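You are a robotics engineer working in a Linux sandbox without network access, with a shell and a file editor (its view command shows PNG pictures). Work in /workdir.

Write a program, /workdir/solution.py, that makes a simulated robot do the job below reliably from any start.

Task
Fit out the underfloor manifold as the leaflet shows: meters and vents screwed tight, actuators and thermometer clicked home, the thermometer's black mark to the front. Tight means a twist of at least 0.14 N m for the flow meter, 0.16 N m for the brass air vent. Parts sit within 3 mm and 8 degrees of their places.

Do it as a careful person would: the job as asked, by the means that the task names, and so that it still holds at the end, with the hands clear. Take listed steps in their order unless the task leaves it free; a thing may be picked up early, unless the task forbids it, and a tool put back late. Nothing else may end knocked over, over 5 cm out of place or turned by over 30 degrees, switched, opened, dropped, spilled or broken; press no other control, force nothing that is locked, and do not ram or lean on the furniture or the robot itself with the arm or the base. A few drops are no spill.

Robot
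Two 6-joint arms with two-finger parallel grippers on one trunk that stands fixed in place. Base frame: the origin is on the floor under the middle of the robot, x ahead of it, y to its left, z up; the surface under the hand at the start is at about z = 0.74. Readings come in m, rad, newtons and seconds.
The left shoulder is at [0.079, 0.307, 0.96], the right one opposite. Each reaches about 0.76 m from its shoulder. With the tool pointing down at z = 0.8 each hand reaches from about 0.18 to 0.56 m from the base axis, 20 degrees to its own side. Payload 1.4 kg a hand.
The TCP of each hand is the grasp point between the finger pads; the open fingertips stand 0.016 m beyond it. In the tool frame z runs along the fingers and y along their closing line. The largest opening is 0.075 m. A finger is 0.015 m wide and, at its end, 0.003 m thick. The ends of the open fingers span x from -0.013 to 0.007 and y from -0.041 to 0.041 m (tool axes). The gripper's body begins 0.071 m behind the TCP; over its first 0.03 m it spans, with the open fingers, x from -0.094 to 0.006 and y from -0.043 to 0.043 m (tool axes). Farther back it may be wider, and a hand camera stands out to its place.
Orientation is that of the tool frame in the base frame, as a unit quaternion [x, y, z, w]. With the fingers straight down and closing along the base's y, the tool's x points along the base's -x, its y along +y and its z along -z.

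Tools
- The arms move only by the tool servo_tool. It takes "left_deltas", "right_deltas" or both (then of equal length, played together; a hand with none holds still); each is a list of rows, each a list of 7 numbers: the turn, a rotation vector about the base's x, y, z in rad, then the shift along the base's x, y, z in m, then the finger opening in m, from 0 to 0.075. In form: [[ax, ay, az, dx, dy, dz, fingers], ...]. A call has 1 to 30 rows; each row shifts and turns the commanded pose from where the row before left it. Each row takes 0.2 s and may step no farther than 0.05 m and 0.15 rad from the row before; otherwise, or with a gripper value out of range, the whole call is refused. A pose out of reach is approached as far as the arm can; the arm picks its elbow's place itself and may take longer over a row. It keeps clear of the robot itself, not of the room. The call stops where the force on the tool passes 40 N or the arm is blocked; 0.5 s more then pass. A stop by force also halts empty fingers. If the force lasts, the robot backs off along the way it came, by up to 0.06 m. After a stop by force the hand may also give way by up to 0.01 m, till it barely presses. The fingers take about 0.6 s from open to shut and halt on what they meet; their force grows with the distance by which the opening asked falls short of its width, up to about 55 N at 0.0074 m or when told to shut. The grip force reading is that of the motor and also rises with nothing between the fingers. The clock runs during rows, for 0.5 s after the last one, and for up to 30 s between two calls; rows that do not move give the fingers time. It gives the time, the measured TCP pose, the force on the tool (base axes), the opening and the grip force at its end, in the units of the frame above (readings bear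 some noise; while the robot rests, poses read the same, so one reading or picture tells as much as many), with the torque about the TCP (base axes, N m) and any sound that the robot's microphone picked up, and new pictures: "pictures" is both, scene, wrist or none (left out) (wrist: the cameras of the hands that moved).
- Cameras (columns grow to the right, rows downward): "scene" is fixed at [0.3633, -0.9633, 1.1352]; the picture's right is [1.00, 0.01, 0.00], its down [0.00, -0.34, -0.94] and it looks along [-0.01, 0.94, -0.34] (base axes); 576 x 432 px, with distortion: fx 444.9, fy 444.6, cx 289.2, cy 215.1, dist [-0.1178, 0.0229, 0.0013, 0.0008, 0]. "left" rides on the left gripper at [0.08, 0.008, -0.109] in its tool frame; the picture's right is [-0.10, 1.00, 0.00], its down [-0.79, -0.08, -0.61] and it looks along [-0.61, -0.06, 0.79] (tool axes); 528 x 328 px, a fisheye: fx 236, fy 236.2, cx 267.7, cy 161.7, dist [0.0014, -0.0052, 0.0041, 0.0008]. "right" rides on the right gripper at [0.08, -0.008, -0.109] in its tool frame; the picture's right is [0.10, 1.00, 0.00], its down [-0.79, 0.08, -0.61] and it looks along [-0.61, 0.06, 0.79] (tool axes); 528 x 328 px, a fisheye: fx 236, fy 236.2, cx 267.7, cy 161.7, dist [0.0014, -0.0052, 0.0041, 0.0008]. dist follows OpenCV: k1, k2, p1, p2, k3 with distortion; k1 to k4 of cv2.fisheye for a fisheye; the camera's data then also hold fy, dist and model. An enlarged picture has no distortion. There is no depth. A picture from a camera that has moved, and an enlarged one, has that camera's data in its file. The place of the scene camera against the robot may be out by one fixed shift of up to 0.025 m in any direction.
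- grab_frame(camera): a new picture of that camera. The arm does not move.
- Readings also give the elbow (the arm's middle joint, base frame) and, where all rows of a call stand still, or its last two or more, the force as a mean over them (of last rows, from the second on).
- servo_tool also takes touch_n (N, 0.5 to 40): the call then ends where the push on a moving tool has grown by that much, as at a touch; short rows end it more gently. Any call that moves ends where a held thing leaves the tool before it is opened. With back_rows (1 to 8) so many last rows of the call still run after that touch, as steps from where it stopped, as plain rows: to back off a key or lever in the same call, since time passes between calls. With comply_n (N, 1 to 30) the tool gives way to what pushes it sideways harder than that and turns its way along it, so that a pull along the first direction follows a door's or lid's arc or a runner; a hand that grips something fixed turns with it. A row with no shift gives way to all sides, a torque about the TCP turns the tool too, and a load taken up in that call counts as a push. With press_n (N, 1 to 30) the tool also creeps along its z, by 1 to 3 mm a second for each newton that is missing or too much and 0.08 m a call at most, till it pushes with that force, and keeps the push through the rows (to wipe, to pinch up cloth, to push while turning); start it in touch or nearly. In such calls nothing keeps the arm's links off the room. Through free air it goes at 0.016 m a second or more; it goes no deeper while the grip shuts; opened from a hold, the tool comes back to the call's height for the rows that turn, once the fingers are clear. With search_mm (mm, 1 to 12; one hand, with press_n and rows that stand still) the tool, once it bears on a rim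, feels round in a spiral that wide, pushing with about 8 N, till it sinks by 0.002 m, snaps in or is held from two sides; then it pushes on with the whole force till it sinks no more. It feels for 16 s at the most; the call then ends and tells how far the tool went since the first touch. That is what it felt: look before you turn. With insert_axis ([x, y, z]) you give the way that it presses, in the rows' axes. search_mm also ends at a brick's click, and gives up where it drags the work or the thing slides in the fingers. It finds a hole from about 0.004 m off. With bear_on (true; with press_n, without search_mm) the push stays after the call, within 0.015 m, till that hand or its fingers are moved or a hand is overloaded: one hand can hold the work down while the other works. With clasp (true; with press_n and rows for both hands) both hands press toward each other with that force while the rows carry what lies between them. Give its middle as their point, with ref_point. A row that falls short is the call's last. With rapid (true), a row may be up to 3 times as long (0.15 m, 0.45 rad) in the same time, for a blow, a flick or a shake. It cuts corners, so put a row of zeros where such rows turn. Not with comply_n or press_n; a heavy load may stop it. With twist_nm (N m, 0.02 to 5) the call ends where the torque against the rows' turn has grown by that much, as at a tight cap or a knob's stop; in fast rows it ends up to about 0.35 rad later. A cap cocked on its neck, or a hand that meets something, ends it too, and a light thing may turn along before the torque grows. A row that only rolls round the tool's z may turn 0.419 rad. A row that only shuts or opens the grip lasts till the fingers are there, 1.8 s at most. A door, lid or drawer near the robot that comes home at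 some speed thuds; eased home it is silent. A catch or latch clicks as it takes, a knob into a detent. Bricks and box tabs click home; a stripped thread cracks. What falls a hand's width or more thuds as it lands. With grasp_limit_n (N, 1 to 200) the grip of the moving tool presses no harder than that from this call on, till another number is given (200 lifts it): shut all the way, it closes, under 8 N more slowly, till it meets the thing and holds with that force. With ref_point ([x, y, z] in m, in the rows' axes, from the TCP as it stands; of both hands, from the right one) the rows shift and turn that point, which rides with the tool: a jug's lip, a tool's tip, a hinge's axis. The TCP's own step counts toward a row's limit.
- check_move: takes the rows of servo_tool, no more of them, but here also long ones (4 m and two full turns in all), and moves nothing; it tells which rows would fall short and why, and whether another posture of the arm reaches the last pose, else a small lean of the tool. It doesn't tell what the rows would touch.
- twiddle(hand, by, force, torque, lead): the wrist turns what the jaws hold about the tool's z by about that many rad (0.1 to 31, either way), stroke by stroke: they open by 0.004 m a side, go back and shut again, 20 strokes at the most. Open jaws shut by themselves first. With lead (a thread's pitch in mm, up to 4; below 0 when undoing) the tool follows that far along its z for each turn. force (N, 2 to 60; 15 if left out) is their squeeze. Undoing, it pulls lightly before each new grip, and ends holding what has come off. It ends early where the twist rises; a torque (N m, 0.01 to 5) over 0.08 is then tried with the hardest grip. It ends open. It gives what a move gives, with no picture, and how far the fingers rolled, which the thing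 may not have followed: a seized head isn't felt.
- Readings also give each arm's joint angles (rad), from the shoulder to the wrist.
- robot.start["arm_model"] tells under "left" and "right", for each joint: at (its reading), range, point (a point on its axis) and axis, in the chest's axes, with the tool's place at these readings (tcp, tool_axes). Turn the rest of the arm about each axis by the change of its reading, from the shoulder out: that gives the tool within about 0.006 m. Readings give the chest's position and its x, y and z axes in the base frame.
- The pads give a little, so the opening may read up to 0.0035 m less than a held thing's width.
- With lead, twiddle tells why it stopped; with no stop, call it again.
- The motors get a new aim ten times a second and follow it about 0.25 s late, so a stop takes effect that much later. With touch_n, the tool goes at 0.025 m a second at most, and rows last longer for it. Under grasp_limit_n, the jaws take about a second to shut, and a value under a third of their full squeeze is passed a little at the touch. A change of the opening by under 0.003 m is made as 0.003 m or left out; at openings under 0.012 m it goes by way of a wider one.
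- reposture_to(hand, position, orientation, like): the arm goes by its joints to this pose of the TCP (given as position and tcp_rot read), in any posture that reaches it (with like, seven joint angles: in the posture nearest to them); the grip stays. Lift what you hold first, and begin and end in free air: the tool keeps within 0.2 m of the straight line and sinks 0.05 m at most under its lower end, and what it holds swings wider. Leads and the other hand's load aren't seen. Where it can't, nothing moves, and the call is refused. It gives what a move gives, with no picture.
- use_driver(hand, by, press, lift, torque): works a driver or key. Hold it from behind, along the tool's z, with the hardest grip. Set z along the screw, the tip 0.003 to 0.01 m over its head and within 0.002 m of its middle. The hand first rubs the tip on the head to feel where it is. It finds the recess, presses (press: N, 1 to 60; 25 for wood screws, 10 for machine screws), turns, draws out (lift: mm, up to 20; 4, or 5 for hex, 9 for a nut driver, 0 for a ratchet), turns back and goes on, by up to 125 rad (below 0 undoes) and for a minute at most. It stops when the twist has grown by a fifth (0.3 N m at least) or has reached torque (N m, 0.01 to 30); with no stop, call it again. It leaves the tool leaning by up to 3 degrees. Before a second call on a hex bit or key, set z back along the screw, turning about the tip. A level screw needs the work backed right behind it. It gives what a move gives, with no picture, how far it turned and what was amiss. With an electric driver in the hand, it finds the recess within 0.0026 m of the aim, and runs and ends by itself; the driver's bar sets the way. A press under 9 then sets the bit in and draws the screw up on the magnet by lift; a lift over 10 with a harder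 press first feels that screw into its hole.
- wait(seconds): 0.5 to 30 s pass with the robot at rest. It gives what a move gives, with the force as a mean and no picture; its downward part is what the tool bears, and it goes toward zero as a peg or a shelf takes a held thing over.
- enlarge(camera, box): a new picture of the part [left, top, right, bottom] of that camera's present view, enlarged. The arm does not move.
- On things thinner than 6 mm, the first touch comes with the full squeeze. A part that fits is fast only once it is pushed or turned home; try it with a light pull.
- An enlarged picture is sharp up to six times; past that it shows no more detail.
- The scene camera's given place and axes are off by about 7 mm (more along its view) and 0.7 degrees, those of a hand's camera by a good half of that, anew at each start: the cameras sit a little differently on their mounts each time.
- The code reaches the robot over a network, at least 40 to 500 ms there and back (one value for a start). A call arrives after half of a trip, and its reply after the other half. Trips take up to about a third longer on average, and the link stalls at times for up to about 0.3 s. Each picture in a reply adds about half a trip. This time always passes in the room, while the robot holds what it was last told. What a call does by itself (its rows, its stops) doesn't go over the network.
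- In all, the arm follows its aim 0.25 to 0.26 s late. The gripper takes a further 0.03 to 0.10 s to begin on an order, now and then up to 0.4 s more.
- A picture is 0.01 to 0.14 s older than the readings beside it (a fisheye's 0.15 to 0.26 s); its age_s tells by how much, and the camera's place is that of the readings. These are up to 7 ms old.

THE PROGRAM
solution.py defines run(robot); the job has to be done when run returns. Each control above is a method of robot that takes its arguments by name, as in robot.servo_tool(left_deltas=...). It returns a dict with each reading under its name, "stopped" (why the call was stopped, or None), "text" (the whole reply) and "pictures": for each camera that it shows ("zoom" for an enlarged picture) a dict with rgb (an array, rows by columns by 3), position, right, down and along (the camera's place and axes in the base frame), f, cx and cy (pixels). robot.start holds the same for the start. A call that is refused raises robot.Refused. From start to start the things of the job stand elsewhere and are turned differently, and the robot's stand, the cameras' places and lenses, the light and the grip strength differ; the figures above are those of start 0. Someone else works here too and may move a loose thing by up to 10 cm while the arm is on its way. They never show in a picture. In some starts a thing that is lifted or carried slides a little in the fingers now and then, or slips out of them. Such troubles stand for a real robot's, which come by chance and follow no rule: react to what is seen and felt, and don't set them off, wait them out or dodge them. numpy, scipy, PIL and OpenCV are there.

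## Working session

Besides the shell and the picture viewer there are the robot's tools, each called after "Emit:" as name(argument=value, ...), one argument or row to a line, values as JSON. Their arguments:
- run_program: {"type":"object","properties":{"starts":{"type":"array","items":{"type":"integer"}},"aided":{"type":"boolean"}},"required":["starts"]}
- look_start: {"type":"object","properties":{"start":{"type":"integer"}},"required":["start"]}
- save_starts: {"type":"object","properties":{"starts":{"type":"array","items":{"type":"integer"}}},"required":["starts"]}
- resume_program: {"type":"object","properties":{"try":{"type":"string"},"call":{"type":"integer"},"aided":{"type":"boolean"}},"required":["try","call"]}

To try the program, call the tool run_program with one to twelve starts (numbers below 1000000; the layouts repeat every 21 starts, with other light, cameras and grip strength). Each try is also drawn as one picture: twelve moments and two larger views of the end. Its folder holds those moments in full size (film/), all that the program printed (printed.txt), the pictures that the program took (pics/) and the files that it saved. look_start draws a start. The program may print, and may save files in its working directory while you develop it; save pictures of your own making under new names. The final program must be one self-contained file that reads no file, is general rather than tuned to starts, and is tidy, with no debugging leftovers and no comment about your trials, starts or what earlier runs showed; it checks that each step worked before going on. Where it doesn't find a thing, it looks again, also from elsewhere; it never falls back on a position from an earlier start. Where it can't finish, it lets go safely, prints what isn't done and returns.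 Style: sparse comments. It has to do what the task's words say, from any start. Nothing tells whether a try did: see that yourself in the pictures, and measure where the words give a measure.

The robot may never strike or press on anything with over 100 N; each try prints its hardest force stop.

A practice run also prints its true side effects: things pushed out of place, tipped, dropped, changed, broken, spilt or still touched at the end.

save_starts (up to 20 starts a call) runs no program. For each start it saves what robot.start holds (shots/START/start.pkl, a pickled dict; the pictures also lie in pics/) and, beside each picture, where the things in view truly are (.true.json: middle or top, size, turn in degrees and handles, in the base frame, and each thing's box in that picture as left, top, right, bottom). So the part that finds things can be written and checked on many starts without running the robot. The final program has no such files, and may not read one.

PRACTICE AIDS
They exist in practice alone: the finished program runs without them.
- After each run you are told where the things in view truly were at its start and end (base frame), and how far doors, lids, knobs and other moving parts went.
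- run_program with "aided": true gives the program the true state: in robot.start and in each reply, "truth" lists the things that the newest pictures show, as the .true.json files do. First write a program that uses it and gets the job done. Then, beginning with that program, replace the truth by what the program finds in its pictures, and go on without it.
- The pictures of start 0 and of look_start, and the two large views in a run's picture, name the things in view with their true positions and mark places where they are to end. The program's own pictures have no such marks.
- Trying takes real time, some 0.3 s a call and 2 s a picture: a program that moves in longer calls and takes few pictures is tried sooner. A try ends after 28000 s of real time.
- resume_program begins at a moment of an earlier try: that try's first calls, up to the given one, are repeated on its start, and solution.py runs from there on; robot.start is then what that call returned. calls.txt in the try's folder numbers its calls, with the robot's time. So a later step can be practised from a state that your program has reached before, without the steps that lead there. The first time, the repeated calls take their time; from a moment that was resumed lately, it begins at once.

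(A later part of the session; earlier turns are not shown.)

```bash
cd /workdir && cat src/30_vision.py src/35_finding.py src/40_calibration.py
```

```text
# ---------------------------------------------------------------- pictures and model fitting

def camera_pose(data):
    return pose(data["position"], rot(unrot(np.array([data[k] for k in ("right", "down", "along")]).T)))


class Picture:
    def __init__(self, data, camera, cast=(1, 1, 1)):
        self.rgb, self.camera, self.cast = data["rgb"], camera, np.array(cast)
        self.f = np.array([data["f"], data.get("fy", data["f"])])
        self.fisheye = np.array(data["dist"]) if data.get("model") == "fisheye" else None
        self.centre = np.array([data["cx"], data["cy"]]) - 0.5 * (self.fisheye is not None)
        self.size = np.array(self.rgb.shape[1::-1])
        self.soft = 1.0 if self.fisheye is not None else 1.6
        self.border = np.ones(self.rgb.shape[:2], np.uint8)
        self.border[4:-4, 4:-4] = 0
        if self.fisheye is not None:
            rows, columns = np.indices(self.border.shape)
            self.border[np.hypot(columns - self.centre[0], rows - self.centre[1]) > 1.08 * self.f[0]] = 1
        self.blind, self.jaws, self.cache = self.border.copy(), None, {}

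    @property
    def eye(self):
        return self.camera[:3, 3]

    @cached_property
    def channels(self):
        """Brightness, yellowness and redness, with the camera's cast and exposure evened out."""
        usual = np.median(np.r_[self.rgb[::4, ::4, 1][self.blind[::4, ::4] == 0], 125])
        gain = self.cast * np.clip(125 / (usual + 1), 0.75, 1.5)
        r, g, b = cv2.split(cv2.GaussianBlur(self.rgb * gain.astype(np.float32), (0, 0), 0.65 * self.soft))
        return cv2.merge([0.3 * r + 0.59 * g + 0.11 * b, (r + g) / 2 - b, r - g])

    @cached_property
    def tints(self):
        light, yellow, red = cv2.split(self.channels)
        a, b = red / (light + 30), (yellow - red / 2) / (light + 30)
        neutral, warm = (a + b < 0.14) & (a + b > -0.3), (a + b > 0.16) & (a < 0.36) & (b < 0.32)
        return {"white": neutral & (light > 90), "grey": neutral & (light < 135), "blue": a + b < -0.3,
                "red": (a > 0.5) & (b < 0.22), "brass": (b > 0.2) & (b > 1.6 * a) | (b > 0.32),
                "brown": warm & (light < 85) & (a > 0.17), "pine": warm & (light > 70) & (a + b > 0.37), "wood": warm & (light > 62) & (a > 0.04)}

    def tint(self, name, grow=0):
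        if (name, grow) not in self.cache:
            mask = (self.tints[name] & (self.blind == 0)).astype(np.uint8)
            self.cache[name, grow] = cv2.dilate(mask, np.ones((2 * grow + 1,) * 2, np.uint8))
        return self.cache[name, grow]

    def project(self, points):
        p = (points - self.eye) @ self.camera[:3, :3]
        if self.fisheye is None:
            return p[..., :2] / np.maximum(p[..., 2:], 1e-4) * self.f + self.centre
        r = np.maximum(norm(p[..., :2]), 1e-12)
        angle = np.arctan2(r, p[..., 2])
        bent = angle * np.polyval([*self.fisheye[::-1], 1], angle ** 2)
        return p[..., :2] * (bent / r)[..., None] * self.f + self.centre

    def at_height(self, pixels, z):
        """The points at this height that the pixels show."""
        p = (np.asarray(pixels, float) - self.centre) / self.f
        depth = np.ones_like(p[..., :1])
        if self.fisheye is not None:
            angle = bent = np.maximum(norm(p), 1e-9)[..., None]
            for _ in range(3):
                angle = bent / np.polyval([*self.fisheye[::-1], 1], angle ** 2)
            p, depth = p * np.sin(angle) / bent, np.cos(angle)
        rays = np.concatenate([p, depth], -1) @ self.camera[:3, :3].T
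        return self.eye + rays * (z - self.eye[2]) / np.minimum(rays[..., 2:], -1e-3)

    def at(self, image, pixels):
        p = np.clip(np.rint(pixels), 0, self.size - 1).astype(int)
        return image[p[..., 1], p[..., 0]]

    def mask_hand(self, tool, gap, margin):
        self.jaws = inv(tool), gap / 2 + MM
        finger = np.vstack([*FINGER_OUTLINE, (-70, 3, -36), (-100, 3, -44), (-60, 30, -62), (4, 28, -58), (4, 26, -46)])
        finger = finger * MM + (0, gap / 2, 0)
        palm = np.array([(-100, 60, -18), (-100, -60, -18), (0, -70, -72), (20, -60, -125), (20, 60, -125), (0, 70, -72)]) * MM
        for corners in (finger, finger * (1, -1, 1), palm):
            rim = np.vstack([np.linspace(a, b, 6) for a, b in zip(corners, np.roll(corners, -1, 0))])
            pixels = np.clip(self.project(carry(tool, rim)), -9999, 9999).astype(np.int32)
            cv2.fillPoly(self.blind, [pixels], 1)
            cv2.polylines(self.blind, [pixels], True, 1, int(2 * margin * self.f[0] / 0.14) + 2)

    def sees(self, points, others=(), body=None):
        pixels = self.project(points)
        seen = self.at(self.blind, pixels) == 0
        if self.jaws:
            between = (np.abs(carry(self.jaws[0], points)) < (0.04, self.jaws[1], 0.045)).all(-1)
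            seen |= between & (self.at(self.border, pixels) == 0)
        for other in ([body] if body else []) + [o for o in others if o is not body]:
            seen[seen] = ~other.hides(points[seen], self.eye, -0.4 * MM if other is body else 0.8 * MM)
        return seen

    def edge_distances(self):
        """Distance to the nearest edge in eighths of a pixel, for each of eight edge directions."""
        if "edges" not in self.cache:
            gx, gy = (cv2.Sobel(self.channels, cv2.CV_32F, i, 1 - i) for i in (1, 0))
            angle = np.arctan2(2 * (gx * gy).sum(2), (gx * gx - gy * gy).sum(2)) / 2
            size = np.sqrt((gx * gx + gy * gy).sum(2)) * self.soft
            edges = cv2.Canny((size * np.cos(angle)).astype(np.int16), (size * np.sin(angle)).astype(np.int16),
                              35, 70, L2gradient=True) > 0
            self.cache["edges"] = []
            for k in range(8):
                free = np.ones(edges.shape, np.uint8)
                free[edges] = np.cos(2 * angle[edges] - k * np.pi / 4) < 0.68
                self.cache["edges"].append(cv2.convertScaleAbs(cv2.distanceTransform(free, cv2.DIST_L2, 3).clip(0, 99), alpha=8))
        return self.cache["edges"]

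    def closeness(self, blur):
        if blur not in self.cache:
            bell = (120 * np.exp(-0.5 * (np.arange(256) / 8 / blur) ** 2)).astype(np.uint8)
            maps, width = [cv2.LUT(d, bell) for d in self.edge_distances()], int(10 * blur) | 1
            maps = [cv2.addWeighted(m, 1, cv2.blur(m, (width, width)), -0.6, 0, dtype=cv2.CV_8S) for m in maps]
            self.cache[blur] = np.array(maps) * (self.blind == 0)
        return self.cache[blur]

    def edge_offsets(self, pixels, normals, stripes, reach):
        """Places and weights of the strongest edges (or dark stripes) along each normal."""
        steps = span(reach + 1, 0.5)
        along = normals[:, ::-1] * (1, -1)
        profile = 0
        for k in (-1, 0, 1):
            p = ((pixels + k * along)[:, None] + steps[:, None] * normals[:, None]).astype(np.float32)
            profile = profile + cv2.remap(self.channels, p[..., 0], p[..., 1], cv2.INTER_CUBIC,
                                          borderMode=cv2.BORDER_REPLICATE) / 3
        strength = norm(np.gradient(profile, 0.5, axis=1))
        grey = np.pad(profile[stripes, :, 0], ((0, 0), (5, 5)), "edge")
        strength[stripes] = (grey[:, :-10] + grey[:, 10:]) / 2 - grey[:, 5:-5]
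        a, b, c = strength[:, :-2], strength[:, 1:-1], strength[:, 2:]
        peaks = np.where((b > a) & (b >= c) & (b > 2.5), b, 0)
        places = steps[1:-1] + np.clip(0.25 * (a - c) / np.minimum(a - 2 * b + c, -1e-6), -1, 1)
        best = np.argsort(-peaks, 1)[:, :4]
        peaks = np.take_along_axis(peaks, best, 1)
        return np.take_along_axis(places, best, 1), peaks / (peaks + 8 / self.soft)


def seen_edges(body, picture, others):
    """Points, tangent steps and stripe flags of the body's edges that the picture should show."""
    rows = body.shape.edges_from(carry(inv(body.pose), picture.eye))
    points = carry(body.pose, rows[:, :3])
    seen = picture.sees(points, others, body)
    return points[seen], rows[seen, 3:6] @ body.pose[:3, :3].T, rows[seen, 6] > 0


def match_scores(body, picture, others, poses, blur, most=150):
    """How well the body's edges lie on the picture's at each of the poses, which are near its own."""
    points, steps, _ = seen_edges(body, picture, others)
    if len(points) < 10:
        return np.zeros(len(poses))
    lengths = np.cumsum(np.minimum(norm(picture.project(points + steps) - picture.project(points)), 3 * blur))
    chosen = np.unique(np.searchsorted(lengths, np.linspace(0, lengths[-1], most, endpoint=False)))
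    points, steps = points[chosen], steps[chosen]
    way = np.rint(heading(picture.project(points + 0.1 * steps) - picture.project(points)) / (np.pi / 8) + 4).astype(int) % 8
    p = np.clip(np.rint(picture.project(carry(poses @ inv(body.pose), points))), 0, picture.size - 1).astype(int)
    return picture.closeness(blur)[way, p[..., 1], p[..., 0]].mean(1) / 120


TRUST = 0.15  # the errors of neighbouring edge points are far from independent


@dataclass
class Fit:
    pose: np.ndarray
    score: float = 0.0
    count: int = 0
    information: np.ndarray = None
    pull: np.ndarray = None
    surprise: float = 0.0
    colour: float = 0.0


def edge_terms(body, picture, others, width):
    points, steps, stripes = seen_edges(body, picture, others)
    if len(points) < 3:
        return None
    pixels = picture.project(points)
    slopes = np.stack([picture.project(points + 1e-5 * axis) - pixels for axis in (X, Y, Z)], 2) / 1e-5
    along = (slopes @ steps[..., None])[..., 0]
    normals = unit(along)[:, ::-1] * (1, -1)
    gradient = (normals[:, None] @ slopes)[:, 0]
    places, weights = picture.edge_offsets(pixels, normals, stripes, 2.5 * width)
    jacobian = np.c_[np.cross(points - body.pose[:3, 3], gradient), gradient]
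    return jacobian / width, places / width, weights, np.minimum(1, norm(along) / 3)


def fit(body, pictures, others, spread, start=None, widths=(2.5, 1.6, 1.1, 0.8)):
    """Pulls the body's edges onto the pictures'. The columns of spread are the twists by which its pose may be off."""
    trial = Body(body.shape, body.pose if start is None else start)
    others = [o for o in others if o is not body]
    prior = np.linalg.inv(spread @ spread.T + 1e-10 * np.eye(6))
    for width in widths:
        terms = [t for t in (edge_terms(trial, p, others, width * p.soft) for p in pictures) if t]
        if not terms:
            return Fit(trial.pose)
        J, places, strengths, shares = (np.concatenate(t) for t in zip(*terms))
        off, step, each = twist_between(body.pose, trial.pose), np.zeros(6), np.arange(len(J))
        for _ in range(8):
            misses = places - (J @ step)[:, None]
            weights = strengths * np.exp(-0.5 * misses ** 2)
            best = weights.argmax(1)
            weights = weights[each, best] * shares
            information, pull = (J.T * weights) @ J, (J.T * weights) @ misses[each, best]
            change = np.linalg.solve(TRUST * information + prior, TRUST * pull - prior @ (off + step))
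            step += change
        trial.pose = nudged(trial.pose, step)
    return Fit(trial.pose, weights.sum() / shares.sum(), int(shares.sum()), TRUST * information,
               TRUST * (pull - information @ change), (off + step) @ prior @ (off + step))


def search(body, pictures, others, spread, starts=3, count=1500):
    """Like fit, where the pose may be off by many pixels: samples poses, coarse to fine, and fits the best few."""
    picture, random = pictures[0], np.random.default_rng(0)
    points = seen_edges(body, picture, others)[0]
    if len(points) < 10:
        return Fit(body.pose)
    moves = (picture.project(carry(nudged(body.pose, 0.01 * spread.T), points)) - picture.project(points)) / 0.01
    ways, sizes, _ = np.linalg.svd(moves.reshape(len(moves), -1) / np.sqrt(len(points)), full_matrices=False)
    ways, sizes = ways.T @ spread.T, sizes + 1e-6
    samples = random.normal(0, 1.3, (2 * count, len(sizes)))
    blurs = [b for b in (9, 6, 4, 2.5) if np.prod(np.maximum(1, 3.5 * sizes / b)) > count / 4]
    for blur in blurs + [2.5, 1.5]:
        scores = match_scores(body, picture, others, nudged(body.pose, samples @ ways), blur)
        order, best = np.argsort(0.002 * norm(samples) ** 2 - scores)[:400], []
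        while len(order) and len(best) < 20:
            best.append(samples[order[0]])
            order = order[norm((samples[order] - best[-1]) * sizes) > 1.5 * blur]
        samples = np.repeat(best, count // len(best), 0)
        samples = np.r_[best, samples + random.normal(0, np.minimum(0.6, 0.6 * blur / sizes), samples.shape)]
    trials = [fit(body, pictures, others, spread, nudged(body.pose, z @ ways)) for z in [0 * sizes] + best[:starts]]
    return max(trials, key=lambda trial: trial.score - 0.002 * trial.surprise)


def leeway(turn=(0, 0, 0), shift=(0, 0, 0), axes=np.eye(3)):
    """A spread for fit, from degrees about and millimetres along the given axes."""
    return np.kron(np.eye(2), axes) * np.r_[np.multiply(turn, DEG), np.multiply(shift, MM)]


RIGID = leeway()


# ---------------------------------------------------------------- finding things by colour and outline

def workspace(step):
    return grid(np.arange(0.17, 0.82, step), span(0.68, step), [TABLE])


def colour_cast(data, tool, gap):
    """Gains that give the table top its usual colour."""
    picture = Picture(data, camera_pose(data))
    picture.mask_hand(tool, gap, 8 * MM)
    points = grid(np.arange(0.32, 0.7, 0.01), span(0.5, 0.01), [TABLE])
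    colours = picture.at(picture.rgb, picture.project(points[picture.sees(points)])) + 1.0
    if len(colours) < 50:
        return np.ones(3)
    return np.exp(np.clip((0.16, 0, -0.22) - np.median(np.log(colours / colours[:, 1:2]), 0), -0.15, 0.15))


def tint_scores(body, picture, others, poses, grow):
    """The share of the body's surface that has its proper colour, at each of the poses."""
    points = carry(body.pose, body.shape.skin)
    facing = ~np.any([b.hides(points, picture.eye, -0.4 * MM) for b in (body, *others)], 0)
    pixels, tints = picture.project(carry(poses, body.shape.skin[facing])), body.shape.tints[facing]
    free = picture.at(picture.blind, pixels) == 0
    hits = sum((picture.at(picture.tint(t, grow), pixels[..., tints == t, :]) * free[..., tints == t]).sum(-1) for t in set(tints))
    return hits / np.maximum(free.sum(-1), 0.6 * len(tints) + 1)


def suspects(shape, picture, others, spots):
    """Those of the spots where the picture shows a patch of the shape's colour and size that no known body explains."""
    def share(tint, points):
        pixels = picture.project(spots[:, None] + points)
        return picture.at(picture.tint(tint), pixels).sum(1) / np.maximum((picture.at(picture.blind, pixels) == 0).sum(1), 11)

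    up, core, halo = Z * shape.radius, circle(0.7 * shape.radius, 16), circle(2.4 * shape.radius, 16)
    spots = spots[(norm(spots - picture.eye) < 0.62) & (picture.at(picture.tint(shape.tint, 8), picture.project(spots + up)) > 0)]
    inside, outside = share(shape.tint, up + core), share(shape.tint, up + halo)
    if shape.tint == "white":
        inside += share("blue", up + core)
    order = np.argsort(outside - inside)
    spots = spots[order[((inside > 0.7) & (outside < 0.35) & (share("wood", up + halo) + share("brown", up + halo) > 0.3))[order]]]
    for other in others:
        spots = spots[~other.hides(spots + up, picture.eye, 3 * MM)]
    found = []
    while len(spots):
        found.append(spots[0])
        spots = spots[norm(spots - spots[0]) > 2.2 * shape.radius]
    return found


def expanses(shape, picture):
    """The spots round which the picture shows most of a large shape's colour."""
    spots, around = workspace(0.015), np.r_[circle(0.3 * shape.size, 8), circle(0.6 * shape.size, 8)] + 0.02 * Z
    return spots[np.argsort(-picture.at(picture.tint(shape.tint, 2), picture.project(spots[:, None] + around)).mean(1))[:500]]


def hunt(shape, picture, others, spots):
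    """The best fit of the shape resting at or near one of the spots, with its colours counted into the score."""
    blur, trials = 4 if picture.fisheye is not None else 6, []
    for tilt in shape.tilts:
        turns = 48 if shape.size > 0.1 else 18 if 0 < tilt < np.pi else 1
        for yaw in np.arange(turns) * 2 * np.pi / turns:
            poses = shifted(shape.resting(tilt, yaw), spots)
            colour = tint_scores(Body(shape, poses.mean(0)), picture, (), poses, 2)
            best = np.argsort(-colour)[:40]
            edges = match_scores(Body(shape, poses[best[0]]), picture, others, poses[best], blur)
            trials.append(((colour[best] + edges).max(), poses[best[np.argmax(colour[best] + edges)]]))
    results = []
    for _, where in sorted(trials, key=lambda trial: -trial[0])[:3]:
        body = Body(shape, where)
        depth = np.r_[0, 0, 0, 0.03 * (body.middle - picture.eye)]
        spread = np.c_[leeway((2.5, 2.5, 5), [3 + 25 * shape.size] * 3), depth]
        result = search(body, [picture], others, spread, starts=1, count=600)
        result.colour = tint_scores(Body(shape, result.pose), picture, others, result.pose, 1)
        results.append(result)
    return max(results, key=lambda result: result.score + 0.5 * result.colour)


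# ---------------------------------------------------------------- self-calibration

class Calibration:
    """Kalman filter over the errors of both arms and their cameras, and the manifold's place on the table."""

    OFFSET, SAG, BASE, MOUNT, PLAY, DRIFT = (slice(*s) for s in ((0, 6), (6, 9), (9, 15), (15, 21), (21, 27), (27, 30)))
    SIGMA = np.r_[[0.02] + [0.035] * 5, 0.001, 0.002, 0.003, 0.003, 0.005, 0.001, [1.5 * MM] * 3, [0.005] * 3, [3.5 * MM] * 3,
                  0.0015, 0.002, 0.003, 0.003, 0.002, 0.002, [0.5 * MM] * 3]
    START = {"left": 0, "right": 30}

    def __init__(self):
        self.state = np.zeros(63)
        self.covariance = np.diag(np.r_[self.SIGMA, self.SIGMA, 0.05, 0.05, 0.2] ** 2)
        for hand in self.START:
            self.of(hand)[self.SAG] = 0.001, 0.003, 0.004

    def of(self, hand):
        return self.state[self.START[hand]:][:30]

    @property
    def manifold(self):
        x, y, yaw = self.state[60:]
        return pose((x, y, TABLE), about(Z, yaw))

    def move_manifold(self, where, shift, turn):
        self.state[60:] = where[0, 3], where[1, 3], heading(where[:3, 0])
        self.covariance[60:, 60:] += np.diag([shift, shift, turn]) ** 2

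    def forget_play(self, hand, change):
        keep = np.ones(63)
        keep[self.START[hand]:][21:30] = np.exp(-np.r_[np.abs(change) / 0.2, [norm(change) / 0.6] * 3])
        fresh = np.r_[self.SIGMA, self.SIGMA, 0, 0, 0] ** 2 * (1 - keep ** 2)
        self.covariance = self.covariance * np.outer(keep, keep) + np.diag(fresh)

    @staticmethod
    def gravity(q):
        """The torque of the arm's own weight on its three pitch joints."""
        upper, fore, wrist = np.moveaxis(np.cumsum(q[..., 1:4], -1), -1, 0)
        third = np.sin(wrist) * (1.09 + 0.55 * np.cos(q[..., 4]))
        second = third + 4.95 * np.sin(fore - ELBOW_BEND)
        return np.stack([second + 8.4 * np.sin(upper), second, third], -1)

    def joint_errors(self, arm, q):
        s = self.of(arm.name)
        errors = s[self.OFFSET] + s[self.PLAY] + arm.lash + 0 * q
        errors[..., 1:4] += s[self.SAG] * self.gravity(q)
        return errors

    def base_error(self, arm):
        s = self.of(arm.name)
        return shifted(swung(np.eye(4), s[self.BASE][:3], arm.base), s[self.BASE][3:] + s[self.DRIFT])

    def error(self, arm):
        """Takes the tool's pose as it is read to its true pose."""
        true = self.base_error(arm) @ forward(arm.base, arm.q + self.joint_errors(arm, arm.q))[0]
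        return true @ inv(forward(arm.base, arm.q)[0])

    def joints(self, arm, targets):
        """The joint readings at which the tool is truly at the targets, and the metres left to the arm's limits."""
        true, spare = inverse(arm.base, inv(self.base_error(arm)) @ targets)
        q = true - self.joint_errors(arm, true - self.joint_errors(arm, true))
        return q, np.minimum(spare, 0.1 * np.minimum(q - JOINT_LOW, JOINT_HIGH - q).min(-1))

    def mount(self, arm):
        return nudged(arm.mount, self.of(arm.name)[self.MOUNT])

    def sensitivity(self, arm, point):
        """The twist, at a point, by which all that the hand's camera sees appears off, for each unknown."""
        _, points, axes = forward(arm.base, arm.q)

        def turns(axes, centres):
            return np.c_[axes, np.cross(axes, point - centres)]

        def shifts(axes):
            return np.c_[0 * axes, axes]

        joints, own = turns(axes, points), arm.tool[:3, :3].T
        A = np.zeros((6, 63))
        A[:, self.START[arm.name]:][:, :30] = -np.vstack([
            joints, joints[1:4] * self.gravity(arm.q)[:, None], turns(np.eye(3), arm.base), shifts(np.eye(3)),
            turns(own, arm.camera[:3, 3]), shifts(own), joints, shifts(np.eye(3))]).T
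        return A

    def manifold_sensitivity(self, arm):
        A = self.sensitivity(arm, self.manifold[:3, 3])
        A[[3, 4, 2], [60, 61, 62]] = 1
        return A

    def finger_sensitivity(self, arm):
        used = np.zeros(63)
        used[self.START[arm.name]:][self.MOUNT] = 1
        return self.sensitivity(arm, arm.tool[:3, 3]) * used

    def finger_doubt(self, arm):
        return norm(self.spread(self.finger_sensitivity(arm))[3:]).mean()

    def spread(self, A, freedom=RIGID, factor=1):
        values, vectors = np.linalg.eigh(factor ** 2 * A @ self.covariance @ A.T + freedom @ freedom.T)
        return vectors * np.sqrt(np.maximum(values, 0))

    def learn(self, arm, result, expected, sensitivity, freedom=RIGID):
        """Takes in a fit of something whose pose should be expected(), but for its freedom. Returns the mended fit."""
        in_camera, before, P = inv(arm.camera) @ result.pose, self.state.copy(), self.covariance
        for _ in range(4):
            A = sensitivity(arm)
            off = twist_between(expected(), arm.camera @ in_camera) + A @ (self.state - before)
            gain = P @ A.T @ np.linalg.inv(np.eye(6) + result.information @ (A @ P @ A.T + freedom @ freedom.T))
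            self.state = before + gain @ (result.information @ off + result.pull)
            arm.locate()
        P = P - gain @ result.information @ A @ P
        self.covariance = (P + P.T) / 2
        return arm.camera @ in_camera
```

```bash
cd /workdir && cat src/45_bench.py src/50_arm.py src/60_worker.py
```

```text
# ---------------------------------------------------------------- what stands on the table

class Bench:
    CELL = 0.005
    CELLS = np.stack(np.meshgrid(np.arange(0.1, 0.9, CELL), span(0.72, CELL), TABLE, indexing="ij"), -1)[:, :, 0]

    def __init__(self):
        self.manifold, self.rack, self.parts = None, None, []
        self.stand = Body(STAND, np.eye(4))
        self.bare = np.zeros(self.CELLS.shape[:2], bool)
        self.depths = np.zeros(self.bare.shape)

    @property
    def bodies(self):
        return [body for body in (self.manifold, self.rack, self.stand, *self.parts) if body]

    def of(self, shape):
        return [part for part in self.parts if part.shape is shape]

    @property
    def loose(self):
        return [part for part in self.parts if not part.holder]

    def move(self, holder, where):
        holder.pose = where
        for part in self.parts:
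            if part.holder is holder:
                part.pose = where @ part.offset

    def floor(self, points):
        """The points moved up or down onto the table, the manifold's plate or the rack."""
        points = points * (1, 1, 0) + TABLE * Z
        for body, height in ((self.manifold, 18 * MM), (self.rack, 20 * MM)):
            if body:
                points[body.covers(points), 2] += height
        return points

    def lay(self, part, eye):
        """The pose of a part seen from eye, put to rest along the line of sight."""
        axis, shape = part.pose[:3, 2], part.shape
        tilt = np.arccos(np.clip(axis[2], -1, 1))
        rest = shape.resting(0 if tilt < 15 * DEG else tilt, heading(axis))
        turned = swung(part.pose, np.cross(axis, rest[:3, 2]), part.middle)
        height = self.floor(part.middle[None])[0, 2] + carry(rest, shape.middle)[2]
        sight = part.middle - eye
        return shifted(turned, sight * (height - part.middle[2]) / sight[2])

    def chart(self, picture):
        """Notes where the picture shows table top. The rest is off the table or taken by unknown things."""
        def depth(mask):
            return cv2.distanceTransform(mask.astype(np.uint8), cv2.DIST_L2, 5) * self.CELL

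        cells = self.CELLS
        wood = (picture.at(picture.tint("wood"), picture.project(cells)) > 0) & (norm(cells - picture.eye) < 0.65)
        self.bare |= depth(depth(wood) < 0.012) < 0.012
        for body in filter(None, (self.manifold, self.rack)):
            self.bare |= body.covers(cells)
        top = depth(depth(~self.bare) < 0.045) > 0.045
        self.depths = depth(top) - depth(~top)

    def inland(self, points):
        """How far the points lie within the known table top."""
        index = np.clip(np.rint((points - self.CELLS[0, 0])[..., :2] / self.CELL), 0, np.array(self.bare.shape) - 1).astype(int)
        return self.depths[index[..., 0], index[..., 1]]

    def trespass(self, poses, cloud):
        """How deep the cloud would be in the unknown things at the back, taken as slopes like the leaflet's."""
        points = carry(poses, cloud[::5])
        heights = TABLE + np.minimum(0.02 - 2 * self.inland(points), 0.3)
        return np.where(points[..., 0] > 0.52, heights - points[..., 2], 0).max(1).clip(0) / 2

    def elbow_room(self, points, ignore=()):
        """The level distance of points on the table from the nearest thing."""
        others = [body for body in self.bodies if body not in ignore]
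        return np.min([body.distance(points + 0.012 * Z, 1) for body in others], 0)

    def clearance(self, poses, cloud, ignore=(), within=0.02):
        """The least distance of the cloud from the table and from all on it, at each of the poses."""
        points = carry(poses, cloud)
        least = np.minimum(within, points[..., 2].min(1) - TABLE)
        index, which = np.nonzero(points[..., 2] < TABLE + 0.17 + within)
        x, y, z = points[index, which].T.copy()
        for body in self.bodies:
            if body not in ignore:
                low, high = body.bounds(within)
                near = (z < high[2]) & (x > low[0]) & (x < high[0]) & (y > low[1]) & (y < high[1])
                if near.any():
                    np.minimum.at(least, index[near], body.distance(np.c_[x[near], y[near], z[near]], within))
        return least


# ---------------------------------------------------------------- one arm

class Trouble(Exception):
    """A step did not go as planned."""


class Arm:
    """Moves and looks in true coordinates, as far as the calibration knows them."""

    LASH = np.array([0.001, 0, 0, 0, 0.0024, 0.0022])
    WIDE, GAP_SCALE = 0.075, 1.043

    def __init__(self, robot, name, calibration):
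        self.robot, self.name, self.calibration = robot, name, calibration
        self.side = 1 if name == "left" else -1
        self.base = np.array([0.06, 0.3 * self.side, 0.96])
        self.lash, self.q, self.opening = np.zeros(6), None, self.WIDE
        self.held, self.grip = None, None
        self.read(robot.start)
        self.aim = self.reading
        self.lens = robot.start["pictures"][name]
        self.mount = inv(self.reading) @ camera_pose(self.lens)
        self.cast = colour_cast(self.lens, self.reading, self.gap)

    def read(self, reply):
        angles = reply[self.name + "_joint angles"]
        q = np.array([-self.side * angles[0], angles[1], angles[3], angles[4],
                      self.side * (angles[5] - np.pi / 2), -self.side * angles[6]])
        if self.q is not None:
            change = np.where(np.abs(q - self.q) > 0.0015, q - self.q, 0)
            self.lash = np.clip(self.lash - change, -self.LASH, self.LASH)
            self.calibration.forget_play(self.name, change)
        self.q, self.reply = q, reply
        self.reading = pose(reply[self.name + "_position"], forward(self.base, q)[0][:3, :3])
        self.gap = reply[self.name + "_finger_gap"] * self.GAP_SCALE
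        mean = self.name + "_mean force"
        self.force = np.array(reply[mean if mean in reply["text"] else self.name + "_contact_force"])
        self.torque = np.array(reply[self.name + "_torque"])
        self.locate()

    def locate(self):
        self.tool = self.calibration.error(self) @ self.reading
        if self.held:
            self.held.pose = self.tool @ self.grip

    @property
    def camera(self):
        return self.tool @ self.calibration.mount(self)

    def as_read(self, targets):
        return forward(self.base, self.calibration.joints(self, targets)[0])[0]

    def room(self, targets):
        return self.calibration.joints(self, targets)[1]

    def aloft(self, T, height, spare=4 * MM):
        """The nearest pose in reach that is over T at this height or more, leaning out and drawn in as needed."""
        out = unit((T[:3, 3] - self.base) * (1, 1, 0))
        lean, pull = grid(np.linspace(0, 1.1, 20) ** 2, np.linspace(0, 0.55, 16) ** 2).T
        poses = pose([*T[:2, 3], max(height, T[2, 3])] - np.outer(pull, out), about(np.cross(out, Z), lean) @ T[:3, :3])
        return poses[np.argmin(lean + 8 * pull + 10 * (self.room(poses) < spare))]

    def sweep(self, corners):
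        """Poses along the way through the corners that is straight for the joints, slower toward its ends."""
        q = inverse(self.base, np.array(corners))[0]
        poses = forward(self.base, np.vstack([np.linspace(a, b, 60) for a, b in zip(q, q[1:])]))[0]
        turns = norm(unrot(poses[1:, :3, :3] @ poses[:-1, :3, :3].swapaxes(1, 2)))
        rows = np.cumsum(np.maximum(norm(np.diff(poses[:, :3, 3], axis=0)) / 0.036, turns / 0.13))
        count = int(rows[-1]) + 2
        speeds = np.minimum(1, 0.5 * np.minimum(np.arange(1, count + 1), np.arange(count, 0, -1)))
        return poses[1:][np.searchsorted(rows, np.cumsum(speeds) / speeds.sum() * rows[-1] - 1e-9)]

    def send(self, rows, **options):
        for first in range(0, len(rows), 30):
            chunk = [[*map(float, row), float(self.opening)] for row in rows[first:first + 30]]
            self.read(self.robot.servo_tool(**{self.name + "_deltas": chunk}, **options))
            for row in chunk:
                self.aim = nudged(self.aim, np.array(row[:6]))
            halted = self.reply["stopped"] or "out of reach" in self.reply["text"]
            if halted:
                self.aim = self.reading
            if self.held and self.gap < 5 * MM:
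                raise Trouble(f"the {self.held.shape.name} slipped out of the fingers")
            if halted:
                return False
        return True

    def follow(self, targets, rest=0, **options):
        rows, aim = [], self.aim
        for target in self.as_read(np.array(targets)):
            for step in line(aim, target, 0.048, 0.148):
                rows.append(twist_between(aim, step))
                aim = step
        return self.send(rows + [np.zeros(6)] * rest, **options)

    @property
    def goal(self):
        return self.calibration.error(self) @ self.aim

    def move(self, target, step=0.02, **options):
        return self.follow(line(self.goal, target, step), **options)

    def settle(self, target, within=0.7 * MM, tries=4, weights=(1, 1, 0.5)):
        """Edges the command on until the tool itself is at the target."""
        for _ in range(tries):
            off = twist_between(self.tool, target)
            if norm(off[3:] * weights) < within and norm(off[:3]) < 0.8 * DEG:
                break
            count = int(max(norm(off[3:]) / 0.01, norm(off[:3]) / 0.05)) + 1
            self.send([0.7 * off / count] * count + [np.zeros(6)])
        return norm((target[:3, 3] - self.tool[:3, 3]) * weights)

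    def set_gap(self, opening, **options):
        self.opening = float(np.clip(opening, 0, self.WIDE))
        self.send([np.zeros(6)] * 2, **options)

    def grasp(self, width, force):
        opening = self.opening
        self.set_gap(0, grasp_limit_n=force)
        if abs(self.gap - width) > 3.5 * MM:
            self.set_gap(opening)
            raise Trouble("the fingers did not close on the part as expected")

    def hold(self, part):
        grip = inv(self.tool) @ part.pose
        grip = swung(grip, np.cross(grip[:3, 2], unit(grip[:3, 2] * (1, 0, 1))), PINCH)
        self.held, self.grip, part.holder = part, shifted(grip, -Y * grip[1, 3]), self
        self.locate()

    def release(self, play=8 * MM):
        if self.held:
            self.held.holder, self.held = None, None
        self.set_gap((self.gap + play) / self.GAP_SCALE)

    def relax(self):
        """Takes the command back to where the tool is, so that it no longer presses."""
        self.send([twist_between(self.aim, self.reading) / 3] * 3)

    def rise(self, height):
        """Lifts the tool to this height, leaning no more than its reach requires."""
        start = self.goal
        if start[2, 3] < height:
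            self.follow([self.aloft(start, z, 2 * MM) for z in np.linspace(start[2, 3], height, int((height - start[2, 3]) / 0.012) + 2)[1:]])

    @property
    def cloud(self):
        hand = hand_cloud(max(self.gap, self.opening * self.GAP_SCALE))
        return np.r_[hand, carry(self.grip, self.held.shape.edges[::3, :3])] if self.held else hand

    @property
    def berth(self):
        turned = about(Z, self.side * 60 * DEG)
        return pose(self.base + turned @ (0.3, 0, 0.07), turned @ attitude(0, 15 * DEG))

    def lookouts(self):
        swing, out, up, lean, turn = grid(np.arange(-70, 50, 19) * DEG * self.side, np.arange(0.22, 0.6, 0.08), (0.03, 0.13),
                                          np.arange(0, 50, 15) * DEG, span(50, 50) * DEG).T
        poses = pose(self.base + np.c_[out * np.cos(swing), out * np.sin(swing), up], attitude(swing + turn, lean))
        return poses[(self.room(poses) > 0.012) & (poses[:, 0, 3] > 0.24)]

    def picture(self, take, masked=True):
        """Pictures are older than their readings, so one taken while the arm still creeps is taken again."""
        for _ in range(3):
            data, before = take(), self.reading
            self.reading = camera_pose(data) @ inv(self.mount)
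            creep = twist_between(before, self.reading)
            if norm(creep[3:]) < 0.25 * MM and norm(creep[:3]) < 0.1 * DEG:
                break
        self.calibration.forget_play(self.name, np.full(6, 0.02))
        self.locate()
        picture = Picture(data, self.camera, self.cast)
        if masked:
            picture.mask_hand(self.tool, self.gap, 0.6 * MM + 2 * self.calibration.finger_doubt(self))
        return picture

    def restate(self, picture):
        picture.camera, picture.jaws = self.camera, (inv(self.tool), picture.jaws[1])

    def look(self):
        return self.picture(lambda: self.robot.grab_frame(camera=self.name)["pictures"][self.name])

    def zoom(self, point, radius, masked=True):
        """An enlarged picture of a ball round the point."""
        whole = Picture(self.lens, self.camera)
        half = np.clip(whole.f[0] * radius / norm(point - whole.eye), 36, 120)
        pixel = np.clip(whole.project(point), half, whole.size - half)
        box = [int(v) for v in (*(pixel - half), *(pixel + half))]
        return self.picture(lambda: self.robot.enlarge(camera=self.name, box=box)["pictures"]["zoom"], masked)


# ---------------------------------------------------------------- getting about and keeping track of things

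class Worker:
    def __init__(self, robot):
        self.calibration, self.bench = Calibration(), Bench()
        self.arms = [Arm(robot, name, self.calibration) for name in ("right", "left")]
        self.active = None

    def travel(self, arm, target):
        """Goes to the target over everything in the way; the other arm first makes room."""
        if arm is not self.active:
            self.park(self.arms[arm is self.arms[0]])
            self.active = arm
        self.cross(arm, target)

    def park(self, arm):
        if norm(arm.tool[:3, 3] - arm.berth[:3, 3]) > 0.04:
            self.cross(arm, arm.berth)

    def cross(self, arm, target):
        start, ways = arm.goal, []
        for height in TABLE + np.array([0, 0.11, 0.15, 0.19, 0.22, 0.25, 0.28]):
            path = arm.sweep([start, arm.aloft(start, height), arm.aloft(target, height), target])
            clear = self.bench.clearance(np.r_[[start], path], arm.cloud, [arm.held], 0.03)
            between = np.minimum(norm(path[:, :3, 3] - start[:3, 3]), norm(path[:, :3, 3] - target[:3, 3]))
            lack = (np.minimum(0.025, min(clear[0], clear[-1]) - MM + 0.15 * between) - clear[1:]).max()
            ways.append((lack, path))
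            if lack <= 0:
                break
        if not arm.follow(min(ways, key=lambda way: way[0])[1], rest=2):
            raise Trouble(f"the {arm.name} arm was held up on its way")
        arm.aim = nudged(arm.aim, 0.3 * twist_between(arm.aim, arm.reading))

    def see_fingers(self, arm):
        picture, sensitivity = arm.zoom(arm.tool[:3, 3], 0.055, masked=False), self.calibration.finger_sensitivity
        result = search(Body(fingertip_shape(arm.gap), arm.tool), [picture], [], self.calibration.spread(sensitivity(arm), factor=1.3))
        if result.score > 0.55:
            self.calibration.learn(arm, result, lambda: arm.tool, sensitivity)

    def track(self, arm, picture):
        """Corrects the arm's calibration and the manifold's place by a picture of the manifold."""
        calibration, manifold = self.calibration, self.bench.manifold
        result = search(manifold, [picture], self.bench.bodies, calibration.spread(calibration.manifold_sensitivity(arm), factor=1.5))
        if result.score < 0.5 or result.count < 80:
            return False
        calibration.learn(arm, result, lambda: calibration.manifold, calibration.manifold_sensitivity)
        self.bench.move(manifold, calibration.manifold)
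        arm.restate(picture)
        return True

    def observe(self, arm, body, picture, shift=6, least=0.42):
        """Corrects the place of a body that rests on something, and with it the arm's calibration."""
        calibration, others = self.calibration, [b for b in self.bench.bodies if b is not body and b.holder is not body]
        round_ = body.upright and body.shape in NEEDED and body.shape is not THERMOMETER
        freedom = leeway([0.3 if body.upright else 1.5] * 2 + [0 if round_ else 5], (shift, shift, 0.8))

        def sensitivity(arm):
            return calibration.sensitivity(arm, body.pose[:3, 3])

        result = search(body, [picture], others, calibration.spread(sensitivity(arm), freedom, 1.5))
        colour = tint_scores(Body(body.shape, result.pose), picture, others, result.pose, 1)
        if result.score < least or result.count < 25 or colour < 0.5:
            return False
        self.bench.move(body, calibration.learn(arm, result, lambda: body.pose, sensitivity, freedom))
        arm.restate(picture)
        return True

    def views(self, arm, points, count):
        """Pictures from one place after another, each showing the most of the points that were seen least."""
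        poses, sample = arm.lookouts(), Picture(arm.lens, arm.mount)
        poses = poses[self.bench.trespass(poses, arm.cloud) == 0]
        sample.mask_hand(np.eye(4), arm.WIDE, 5 * MM)
        local = carry(inv(poses), points)
        pixels = sample.project(local)
        shown = (sample.at(sample.blind, pixels) == 0) * np.interp(pixels[..., 1], (10, 30, 130, 200), (0, 1, 1, 0.2))
        shown /= 1 + (norm(local - sample.eye) / 0.45) ** 5
        if self.bench.manifold:
            block = Body(BARS, self.bench.manifold.pose)
            shown *= [~block.hides(points, eye, 0) | block.covers(points) for eye in carry(poses, sample.eye)]
        wanted, joints = np.ones(len(points)), inverse(arm.base, poses)[0]
        for _ in range(count):
            best = np.argmax(shown @ wanted / (1 + 0.1 * norm(joints - arm.q)))
            if not arm.held:
                arm.opening = arm.WIDE
            self.travel(arm, poses[best])
            if not arm.held and self.calibration.finger_doubt(arm) > MM:
                self.see_fingers(arm)
            yield arm.look()
            wanted *= 1 - 0.9 * shown[best] / (shown[best].max() + 1e-9)
            shown[norm(joints - joints[best]) < 0.6] = 0

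    def nearest_arm(self, point):
        return min(self.arms, key=lambda arm: norm(arm.base - point))

    def find_manifold(self, arm):
        centre = self.bench.manifold.middle if self.bench.manifold else np.array([0.5, 0.03, 0.8])
        sightings = 0
        for picture in self.views(arm, centre + grid(span(0.12, 0.03), span(0.21, 0.03), [0]), 8):
            if not (self.bench.manifold and self.track(arm, picture)):
                result = hunt(MANIFOLD, picture, [], expanses(MANIFOLD, picture))
                if result.score < 0.45 or result.colour < 0.7:
                    continue
                self.calibration.move_manifold(result.pose, 0.02, 0.05)
                self.bench.manifold = self.bench.manifold or Body(MANIFOLD, result.pose)
                self.bench.move(self.bench.manifold, self.calibration.manifold)
                sightings = 0
                if not self.track(arm, picture):
                    continue
            sightings += 1
            if sightings == 2:
                return self.take_stock(arm, picture)
        raise Trouble("the manifold is not to be seen")

    def see_rack(self, arm, picture):
        bench = self.bench
        load = [(p.shape, p.offset[:3, 3]) for p in bench.parts if p.holder is bench.rack] if bench.rack else RACK_HOLES
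        rack = bench.rack or Body(RACK, None)
        rack.shape, before = rack_shape(load), rack.pose
        seen = bench.rack and self.observe(arm, rack, picture)
        if not seen:
            result = hunt(rack.shape, picture, [bench.manifold], expanses(RACK, picture))
            rack.pose = pose((*result.pose[:2, 3], TABLE), about(Z, heading(result.pose[:3, 0])))
            seen = result.score > 0.42 and result.colour > 0.65 and self.observe(arm, rack, picture)
        rack.shape, rack.pose = RACK, rack.pose if seen else before
        if seen and not bench.rack:
            bench.rack = rack
            for shape, offset in load:
                bench.parts.append(Body(shape, rack.pose @ pose(offset)))
                bench.parts[-1].attach(rack)
        return seen

    def take_stock(self, arm, picture, within=1.0):
        """Forgets parts that are no longer where they were, and looks closely at anything that may be a part."""
        bench, present = self.bench, []
        bench.chart(picture)
        for part in bench.loose:
            others = [body for body in bench.bodies if body is not part]
            if norm(part.middle - picture.eye) < 0.5 and picture.sees(part.middle + circle(0.02, 8), others).all():
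                around = shifted(part.pose, grid(span(0.024, 0.004), span(0.024, 0.004), [0]))
                if tint_scores(part, picture, others, around, 1).max() < 0.5:
                    bench.parts.remove(part)
                elif norm(part.middle - arm.tool[:3, 3]) > 0.16 or self.observe(arm, part, picture):
                    present.append(part)
        spots = bench.floor(bench.CELLS[(bench.depths > -0.02) & (norm(bench.CELLS - arm.tool[:3, 3]) < within)])
        for shape, needed in NEEDED.items():
            inland = spots if shape is COLLAR else spots[bench.inland(spots) > 0.015]
            for spot in suspects(shape, picture, bench.bodies, inland)[:6]:
                wanted = len(bench.of(shape)) < needed or any(p.shape is shape and p not in present
                                                              and norm(p.middle - spot) < 0.13 for p in bench.loose)
                if wanted and picture.sees(spot[None] + Z * shape.radius, bench.bodies)[0]:
                    self.identify(arm, shape, spot, present)

    def identify(self, arm, shape, spot, present):
        bench, picture = self.bench, arm.zoom(spot + Z * shape.radius, 0.06)
        rivals = sorted((p for p in bench.loose if p.shape is shape and p not in present), key=lambda p: norm(p.middle - spot))
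        others = [body for body in bench.bodies if body not in rivals]
        result = hunt(shape, picture, others, spot + grid(span(0.03, 0.003), span(0.03, 0.003), [0]))
        part = Body(shape, result.pose)
        if result.score < 0.42 or result.colour < 0.7 or min(b.distance(part.middle[None], 1)[0] for b in others) < 4 * MM:
            return
        if rivals and (len(bench.of(shape)) >= NEEDED[shape] or norm(rivals[0].middle - part.middle) < 0.04):
            bench.parts.remove(rivals[0])
        part.pose = bench.lay(part, picture.eye)
        bench.parts.append(part)
        present.append(part)

    def missing(self, shapes=NEEDED):
        return [shape for shape in shapes if len(self.bench.of(shape)) < NEEDED[shape]]

    def scan(self, arm, points, count, shapes=NEEDED):
        for picture in self.views(arm, points, count):
            self.track(arm, picture)
            if not self.bench.rack:
                self.see_rack(arm, picture)
            self.take_stock(arm, picture)
            if not self.missing(shapes):
                return

    def survey(self, count, shapes=NEEDED):
        for arm in self.arms:
            if self.missing(shapes):
                self.scan(arm, grid(np.arange(0.22, 0.78, 0.04), np.arange(-0.1, 0.6, 0.04) * arm.side, [TABLE + 0.01]), count, shapes)
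```

```bash
cd /workdir && cat dev/hooks.py dev/tail.py dev/mk.sh dev/e3.py dev/ld.py dev/ds.py dev/mont.py; for s in 2 3 5 11 12 16; do echo == $s; grep -E "FOUND|MISSING|Traceback" runs/010_start$s/dev.txt | cut -c1-700; done
```

```text
# ================================================================ DEV HOOKS
import pickle as _pickle, os as _os, time as _time, traceback as _tb
np.set_printoptions(precision=4, suppress=True, linewidth=200)
_N = [0]
DBG = dict(dir='dbg', calls=0, save=True)
def dlog(*a):
    with open(DBG.get('log', 'dev.txt'), 'a') as f: print('[%d]' % DBG['calls'], *a, file=f)
def mm(v, n=1): return np.round(np.asarray(v) * 1e3, n).tolist()
def dg(v, n=1): return np.round(np.asarray(v) / DEG, n).tolist()
def overlay(body, picture, others=(), k=1):
    im = np.ascontiguousarray(picture.rgb).copy()
    im[picture.blind > 0] = im[picture.blind > 0] * 0.8 + np.array([0, 0, 50])
    im = cv2.resize(im, None, fx=k, fy=k, interpolation=cv2.INTER_CUBIC)
    pts, _, _ = seen_edges(body, picture, others)
    t = edge_terms(body, picture, others, picture.soft)
    if t:
        w = (t[2] * np.exp(-0.5 * t[1] ** 2)).max(1)
        for u, wi in zip(picture.project(pts), w):
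            cv2.circle(im, tuple(np.round((u * k + (k - 1) / 2) * 16).astype(int)), 16, (0, 255, 0) if wi > .3 else (255, 0, 255), -1, cv2.LINE_AA, 4)
    return im
_search = search
def search(body, pictures, others, spread, **k):
    r = _search(body, pictures, others, spread, **k)
    if DBG['save'] and 'count' not in k:
        _N[0] += 1
        _os.makedirs(DBG['dir'], exist_ok=True)
        d = twist_between(body.pose, r.pose)
        dlog('   fit#%d %s s=%.2f n=%d u=%.0f d=%s %s' % (_N[0], body.shape.name, r.score, r.count, r.surprise, mm(d[3:]), dg(d[:3])))
        im = overlay(Body(body.shape, r.pose), pictures[-1], [o for o in others if o is not body])
        cv2.imwrite('%s/%04d.jpg' % (DBG['dir'], _N[0]), im[..., ::-1], [cv2.IMWRITE_JPEG_QUALITY, 88])
    return r
_hunt = hunt
def hunt(shape, picture, others, spots):
    r = _hunt(shape, picture, others, spots)
    if DBG['save']:
        _N[0] += 1; _os.makedirs(DBG['dir'], exist_ok=True)
        dlog('   hunt#%d %s s=%.2f c=%.2f n=%d at %s tilt %.0f' % (_N[0], shape.name, r.score, r.colour, r.count, mm(r.pose[:3, 3], 0), np.degrees(np.arccos(r.pose[2, 2].clip(-1, 1)))))
        cv2.imwrite('%s/%04d.jpg' % (DBG['dir'], _N[0]), overlay(Body(shape, r.pose), picture, others)[..., ::-1], [cv2.IMWRITE_JPEG_QUALITY, 88])
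    return r
_KNOWN = ('time_s', 'left_', 'right_', 'chest', 'left joints', 'right joints', 'stops so far', 'stopped')
class _Rec:
    def __init__(s, robot):
        s.seen = {}; s._r = robot; s.start = robot.start; s.Refused = robot.Refused
        s._f = open('log.pkl', 'wb'); s._put('start', {}, robot.start)
    def _put(s, name, k, r):
        for t in r.get('truth') or []: s.seen[t['name'], tuple(t['centre'])] = t
        r = dict(r); r['pictures'] = {c: dict(p, rgb=cv2.imencode('.png', p['rgb'], [cv2.IMWRITE_PNG_COMPRESSION, 1])[1]) for c, p in r.get('pictures', {}).items()}
        _pickle.dump((name, k, r), s._f); s._f.flush()
    def note(s, tag, d): _pickle.dump(('note', tag, dict(d, pictures={})), s._f); s._f.flush()
    def __getattr__(s, name):
        def call(**k):
            r = getattr(s._r, name)(**k); DBG['calls'] += 1; s._put(name, k, r); s.last = r
            if name not in ('enlarge', 'grab_frame'):
                extra = [l for l in r['text'].split('\n') if l and not l.startswith(_KNOWN)]
                if extra or r.get('stopped'): dlog('   !', name, 'stopped=%s' % r.get('stopped'), extra)
            return r
        return call
def readlog(path):
    f = open(path, 'rb')
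    while True:
        try: name, k, r = _pickle.load(f)
        except Exception: return
        for p in r['pictures'].values(): p['rgb'] = cv2.imdecode(p['rgb'], 1)
        yield name, k, r
_run = run
def run(robot):
    t = _time.time()
    try: _run(_Rec(robot))
    except Exception: dlog(_tb.format_exc()); print(_tb.format_exc()[-600:])
    import resource; dlog('real time %.0f cpu %.0f mem %d' % (_time.time() - t, _time.process_time(), resource.getrusage(0).ru_maxrss // 1024))
#!/bin/bash
cd /workdir; cat src/*.py dev/hooks.py "$@" dev/tail.py > solution.py; python -m py_compile solution.py && wc -l solution.py
def report(W,robot):
    tr={}
    for t in robot.seen.values(): tr[t['name'],round(t['centre'][0],3),round(t['centre'][1],3)]=t
    out=[]
    for b in W.bench.parts:
        c=[t for t in tr.values() if b.shape.name in t['name']];e=min([norm((b.middle-t['centre'])[:2]) for t in c]+[.999])
        out.append('%s%s:%.0f'%(b.shape.name.split()[-1][:3],'' if b.upright else 'L',e*1e3) if e<.04 else '%s%s@%s'%(b.shape.name.split()[-1][:3],'' if b.upright else 'L',mm(b.middle[:2],0)))
    dlog('FOUND',' '.join(out),'MISSING',[s.name for s in W.missing()])
def run(robot):
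    W=Worker(robot)
    for arm in W.arms:
        W.find_manifold(arm)
        W.scan(arm, grid(np.arange(0.22, 0.78, 0.04), np.arange(-0.1, 0.6, 0.04) * arm.side, [TABLE + 0.01]), 4)
    report(W,robot)
import resource;resource.setrlimit(resource.RLIMIT_DATA,(2500<<20,2500<<20))
import glob,sys
sys.path.insert(0,'/workdir/dev')
from mont import mont
for _f in sorted(glob.glob('/workdir/src/*.py'))+['/workdir/dev/hooks.py']: exec(compile(open(_f).read(),_f,'exec'))
DBG['save']=False;DBG['log']='/dev/stdout'
import pickle,time,json
# dataset helper: yields (tag, picture data, note) from a survey log
def dataset(run_):
    last=None
    for n,k,r in readlog(run_+'/log.pkl'):
        if n=='note': yield k,last[0],r,last[1]
        elif n in('grab_frame','enlarge'): last=(r['pictures']['zoom' if n=='enlarge' else k['camera']],r.get('truth'))
import sys,glob
from PIL import Image, ImageDraw
def mont(files,out,cols=3,scale=1.0):
    ims=[Image.open(f) if isinstance(f,str) else Image.fromarray(f) for f in files]
    ims=[i.convert('RGB').resize((int(i.width*scale),int(i.height*scale)),Image.LANCZOS) for i in ims]
    rows=[ims[i:i+cols] for i in range(0,len(ims),cols)]
    W=Image.new('RGB',(max(sum(i.width for i in r) for r in rows),sum(max(i.height for i in r) for r in rows)))
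    y=0;k=0
    for r in rows:
        x=0
        for i in r:
            W.paste(i,(x,y))
            if isinstance(files[k],str): ImageDraw.Draw(W).text((x+2,y+2),files[k].split('/')[-1],fill=(255,255,0))
            x+=i.width;k+=1
        y+=max(i.height for i in r)
    W.save(out)
if __name__=='__main__':
    mont(sys.argv[3:],'/workdir/pics/m.png',int(sys.argv[1]),float(sys.argv[2]))
== 2
[72] FOUND ven:26 ven:27 met:8 met:9 met:8 met:8 ven:6 ven:8 the:8 col:5 col:5 col:5 actL@[690.0, -349.0] act@[640.0, -256.0] rin:10 rin:7 actL:9 rin:8 rin:4 act@[482.0, -320.0] col:2 MISSING []
== 3
[42] FOUND actL@[626.0, -237.0] rinL@[819.0, -391.0] ven:30 met:4 met:4 met:5 met:4 ven:5 ven:5 the:5 col:9 col:7 col:6 col:6 act@[377.0, -246.0] act@[460.0, -195.0] rin:13 rin:8 rin:13 act@[552.0, -194.0] MISSING []
== 5
[54] FOUND act@[595.0, -256.0] rin:5 rinL@[752.0, -185.0] ven:26 met:30 met:29 met:28 met:27 met:5 met:6 met:5 met:5 ven:5 ven:6 the:6 col:4 col:5 act@[466.0, -365.0] actL:5 actL@[606.0, -371.0] rin:6 col:2 rin:5 col:5 MISSING []
== 11
[53] FOUND ven:23 ven:24 met:6 met:6 met:7 met:7 ven:7 ven:7 the:7 col:10 col:9 col:8 col:8 actL@[494.0, -371.0] rin:12 rin:9 act@[649.0, -273.0] act@[554.0, -287.0] rin:10 act@[417.0, -261.0] rin:10 MISSING []
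== 12
[41] FOUND act@[605.0, -196.0] met:8 met:9 met:9 met:9 ven:9 ven:10 the:10 col:10 col:14 col:11 col:11 act@[350.0, -188.0] act@[432.0, -261.0] actL@[524.0, -221.0] rin:16 rin:16 rin:11 rin:12 MISSING []
== 16
[59] FOUND met:5 met:4 met:4 met:5 ven:5 ven:4 the:5 col:4 actL@[428.0, -301.0] act@[511.0, -228.0] act@[660.0, -58.0] rin:7 actL@[597.0, -333.0] rin:4 rin:6 col:7 col:6 col:6 rin:6 MISSING []
```

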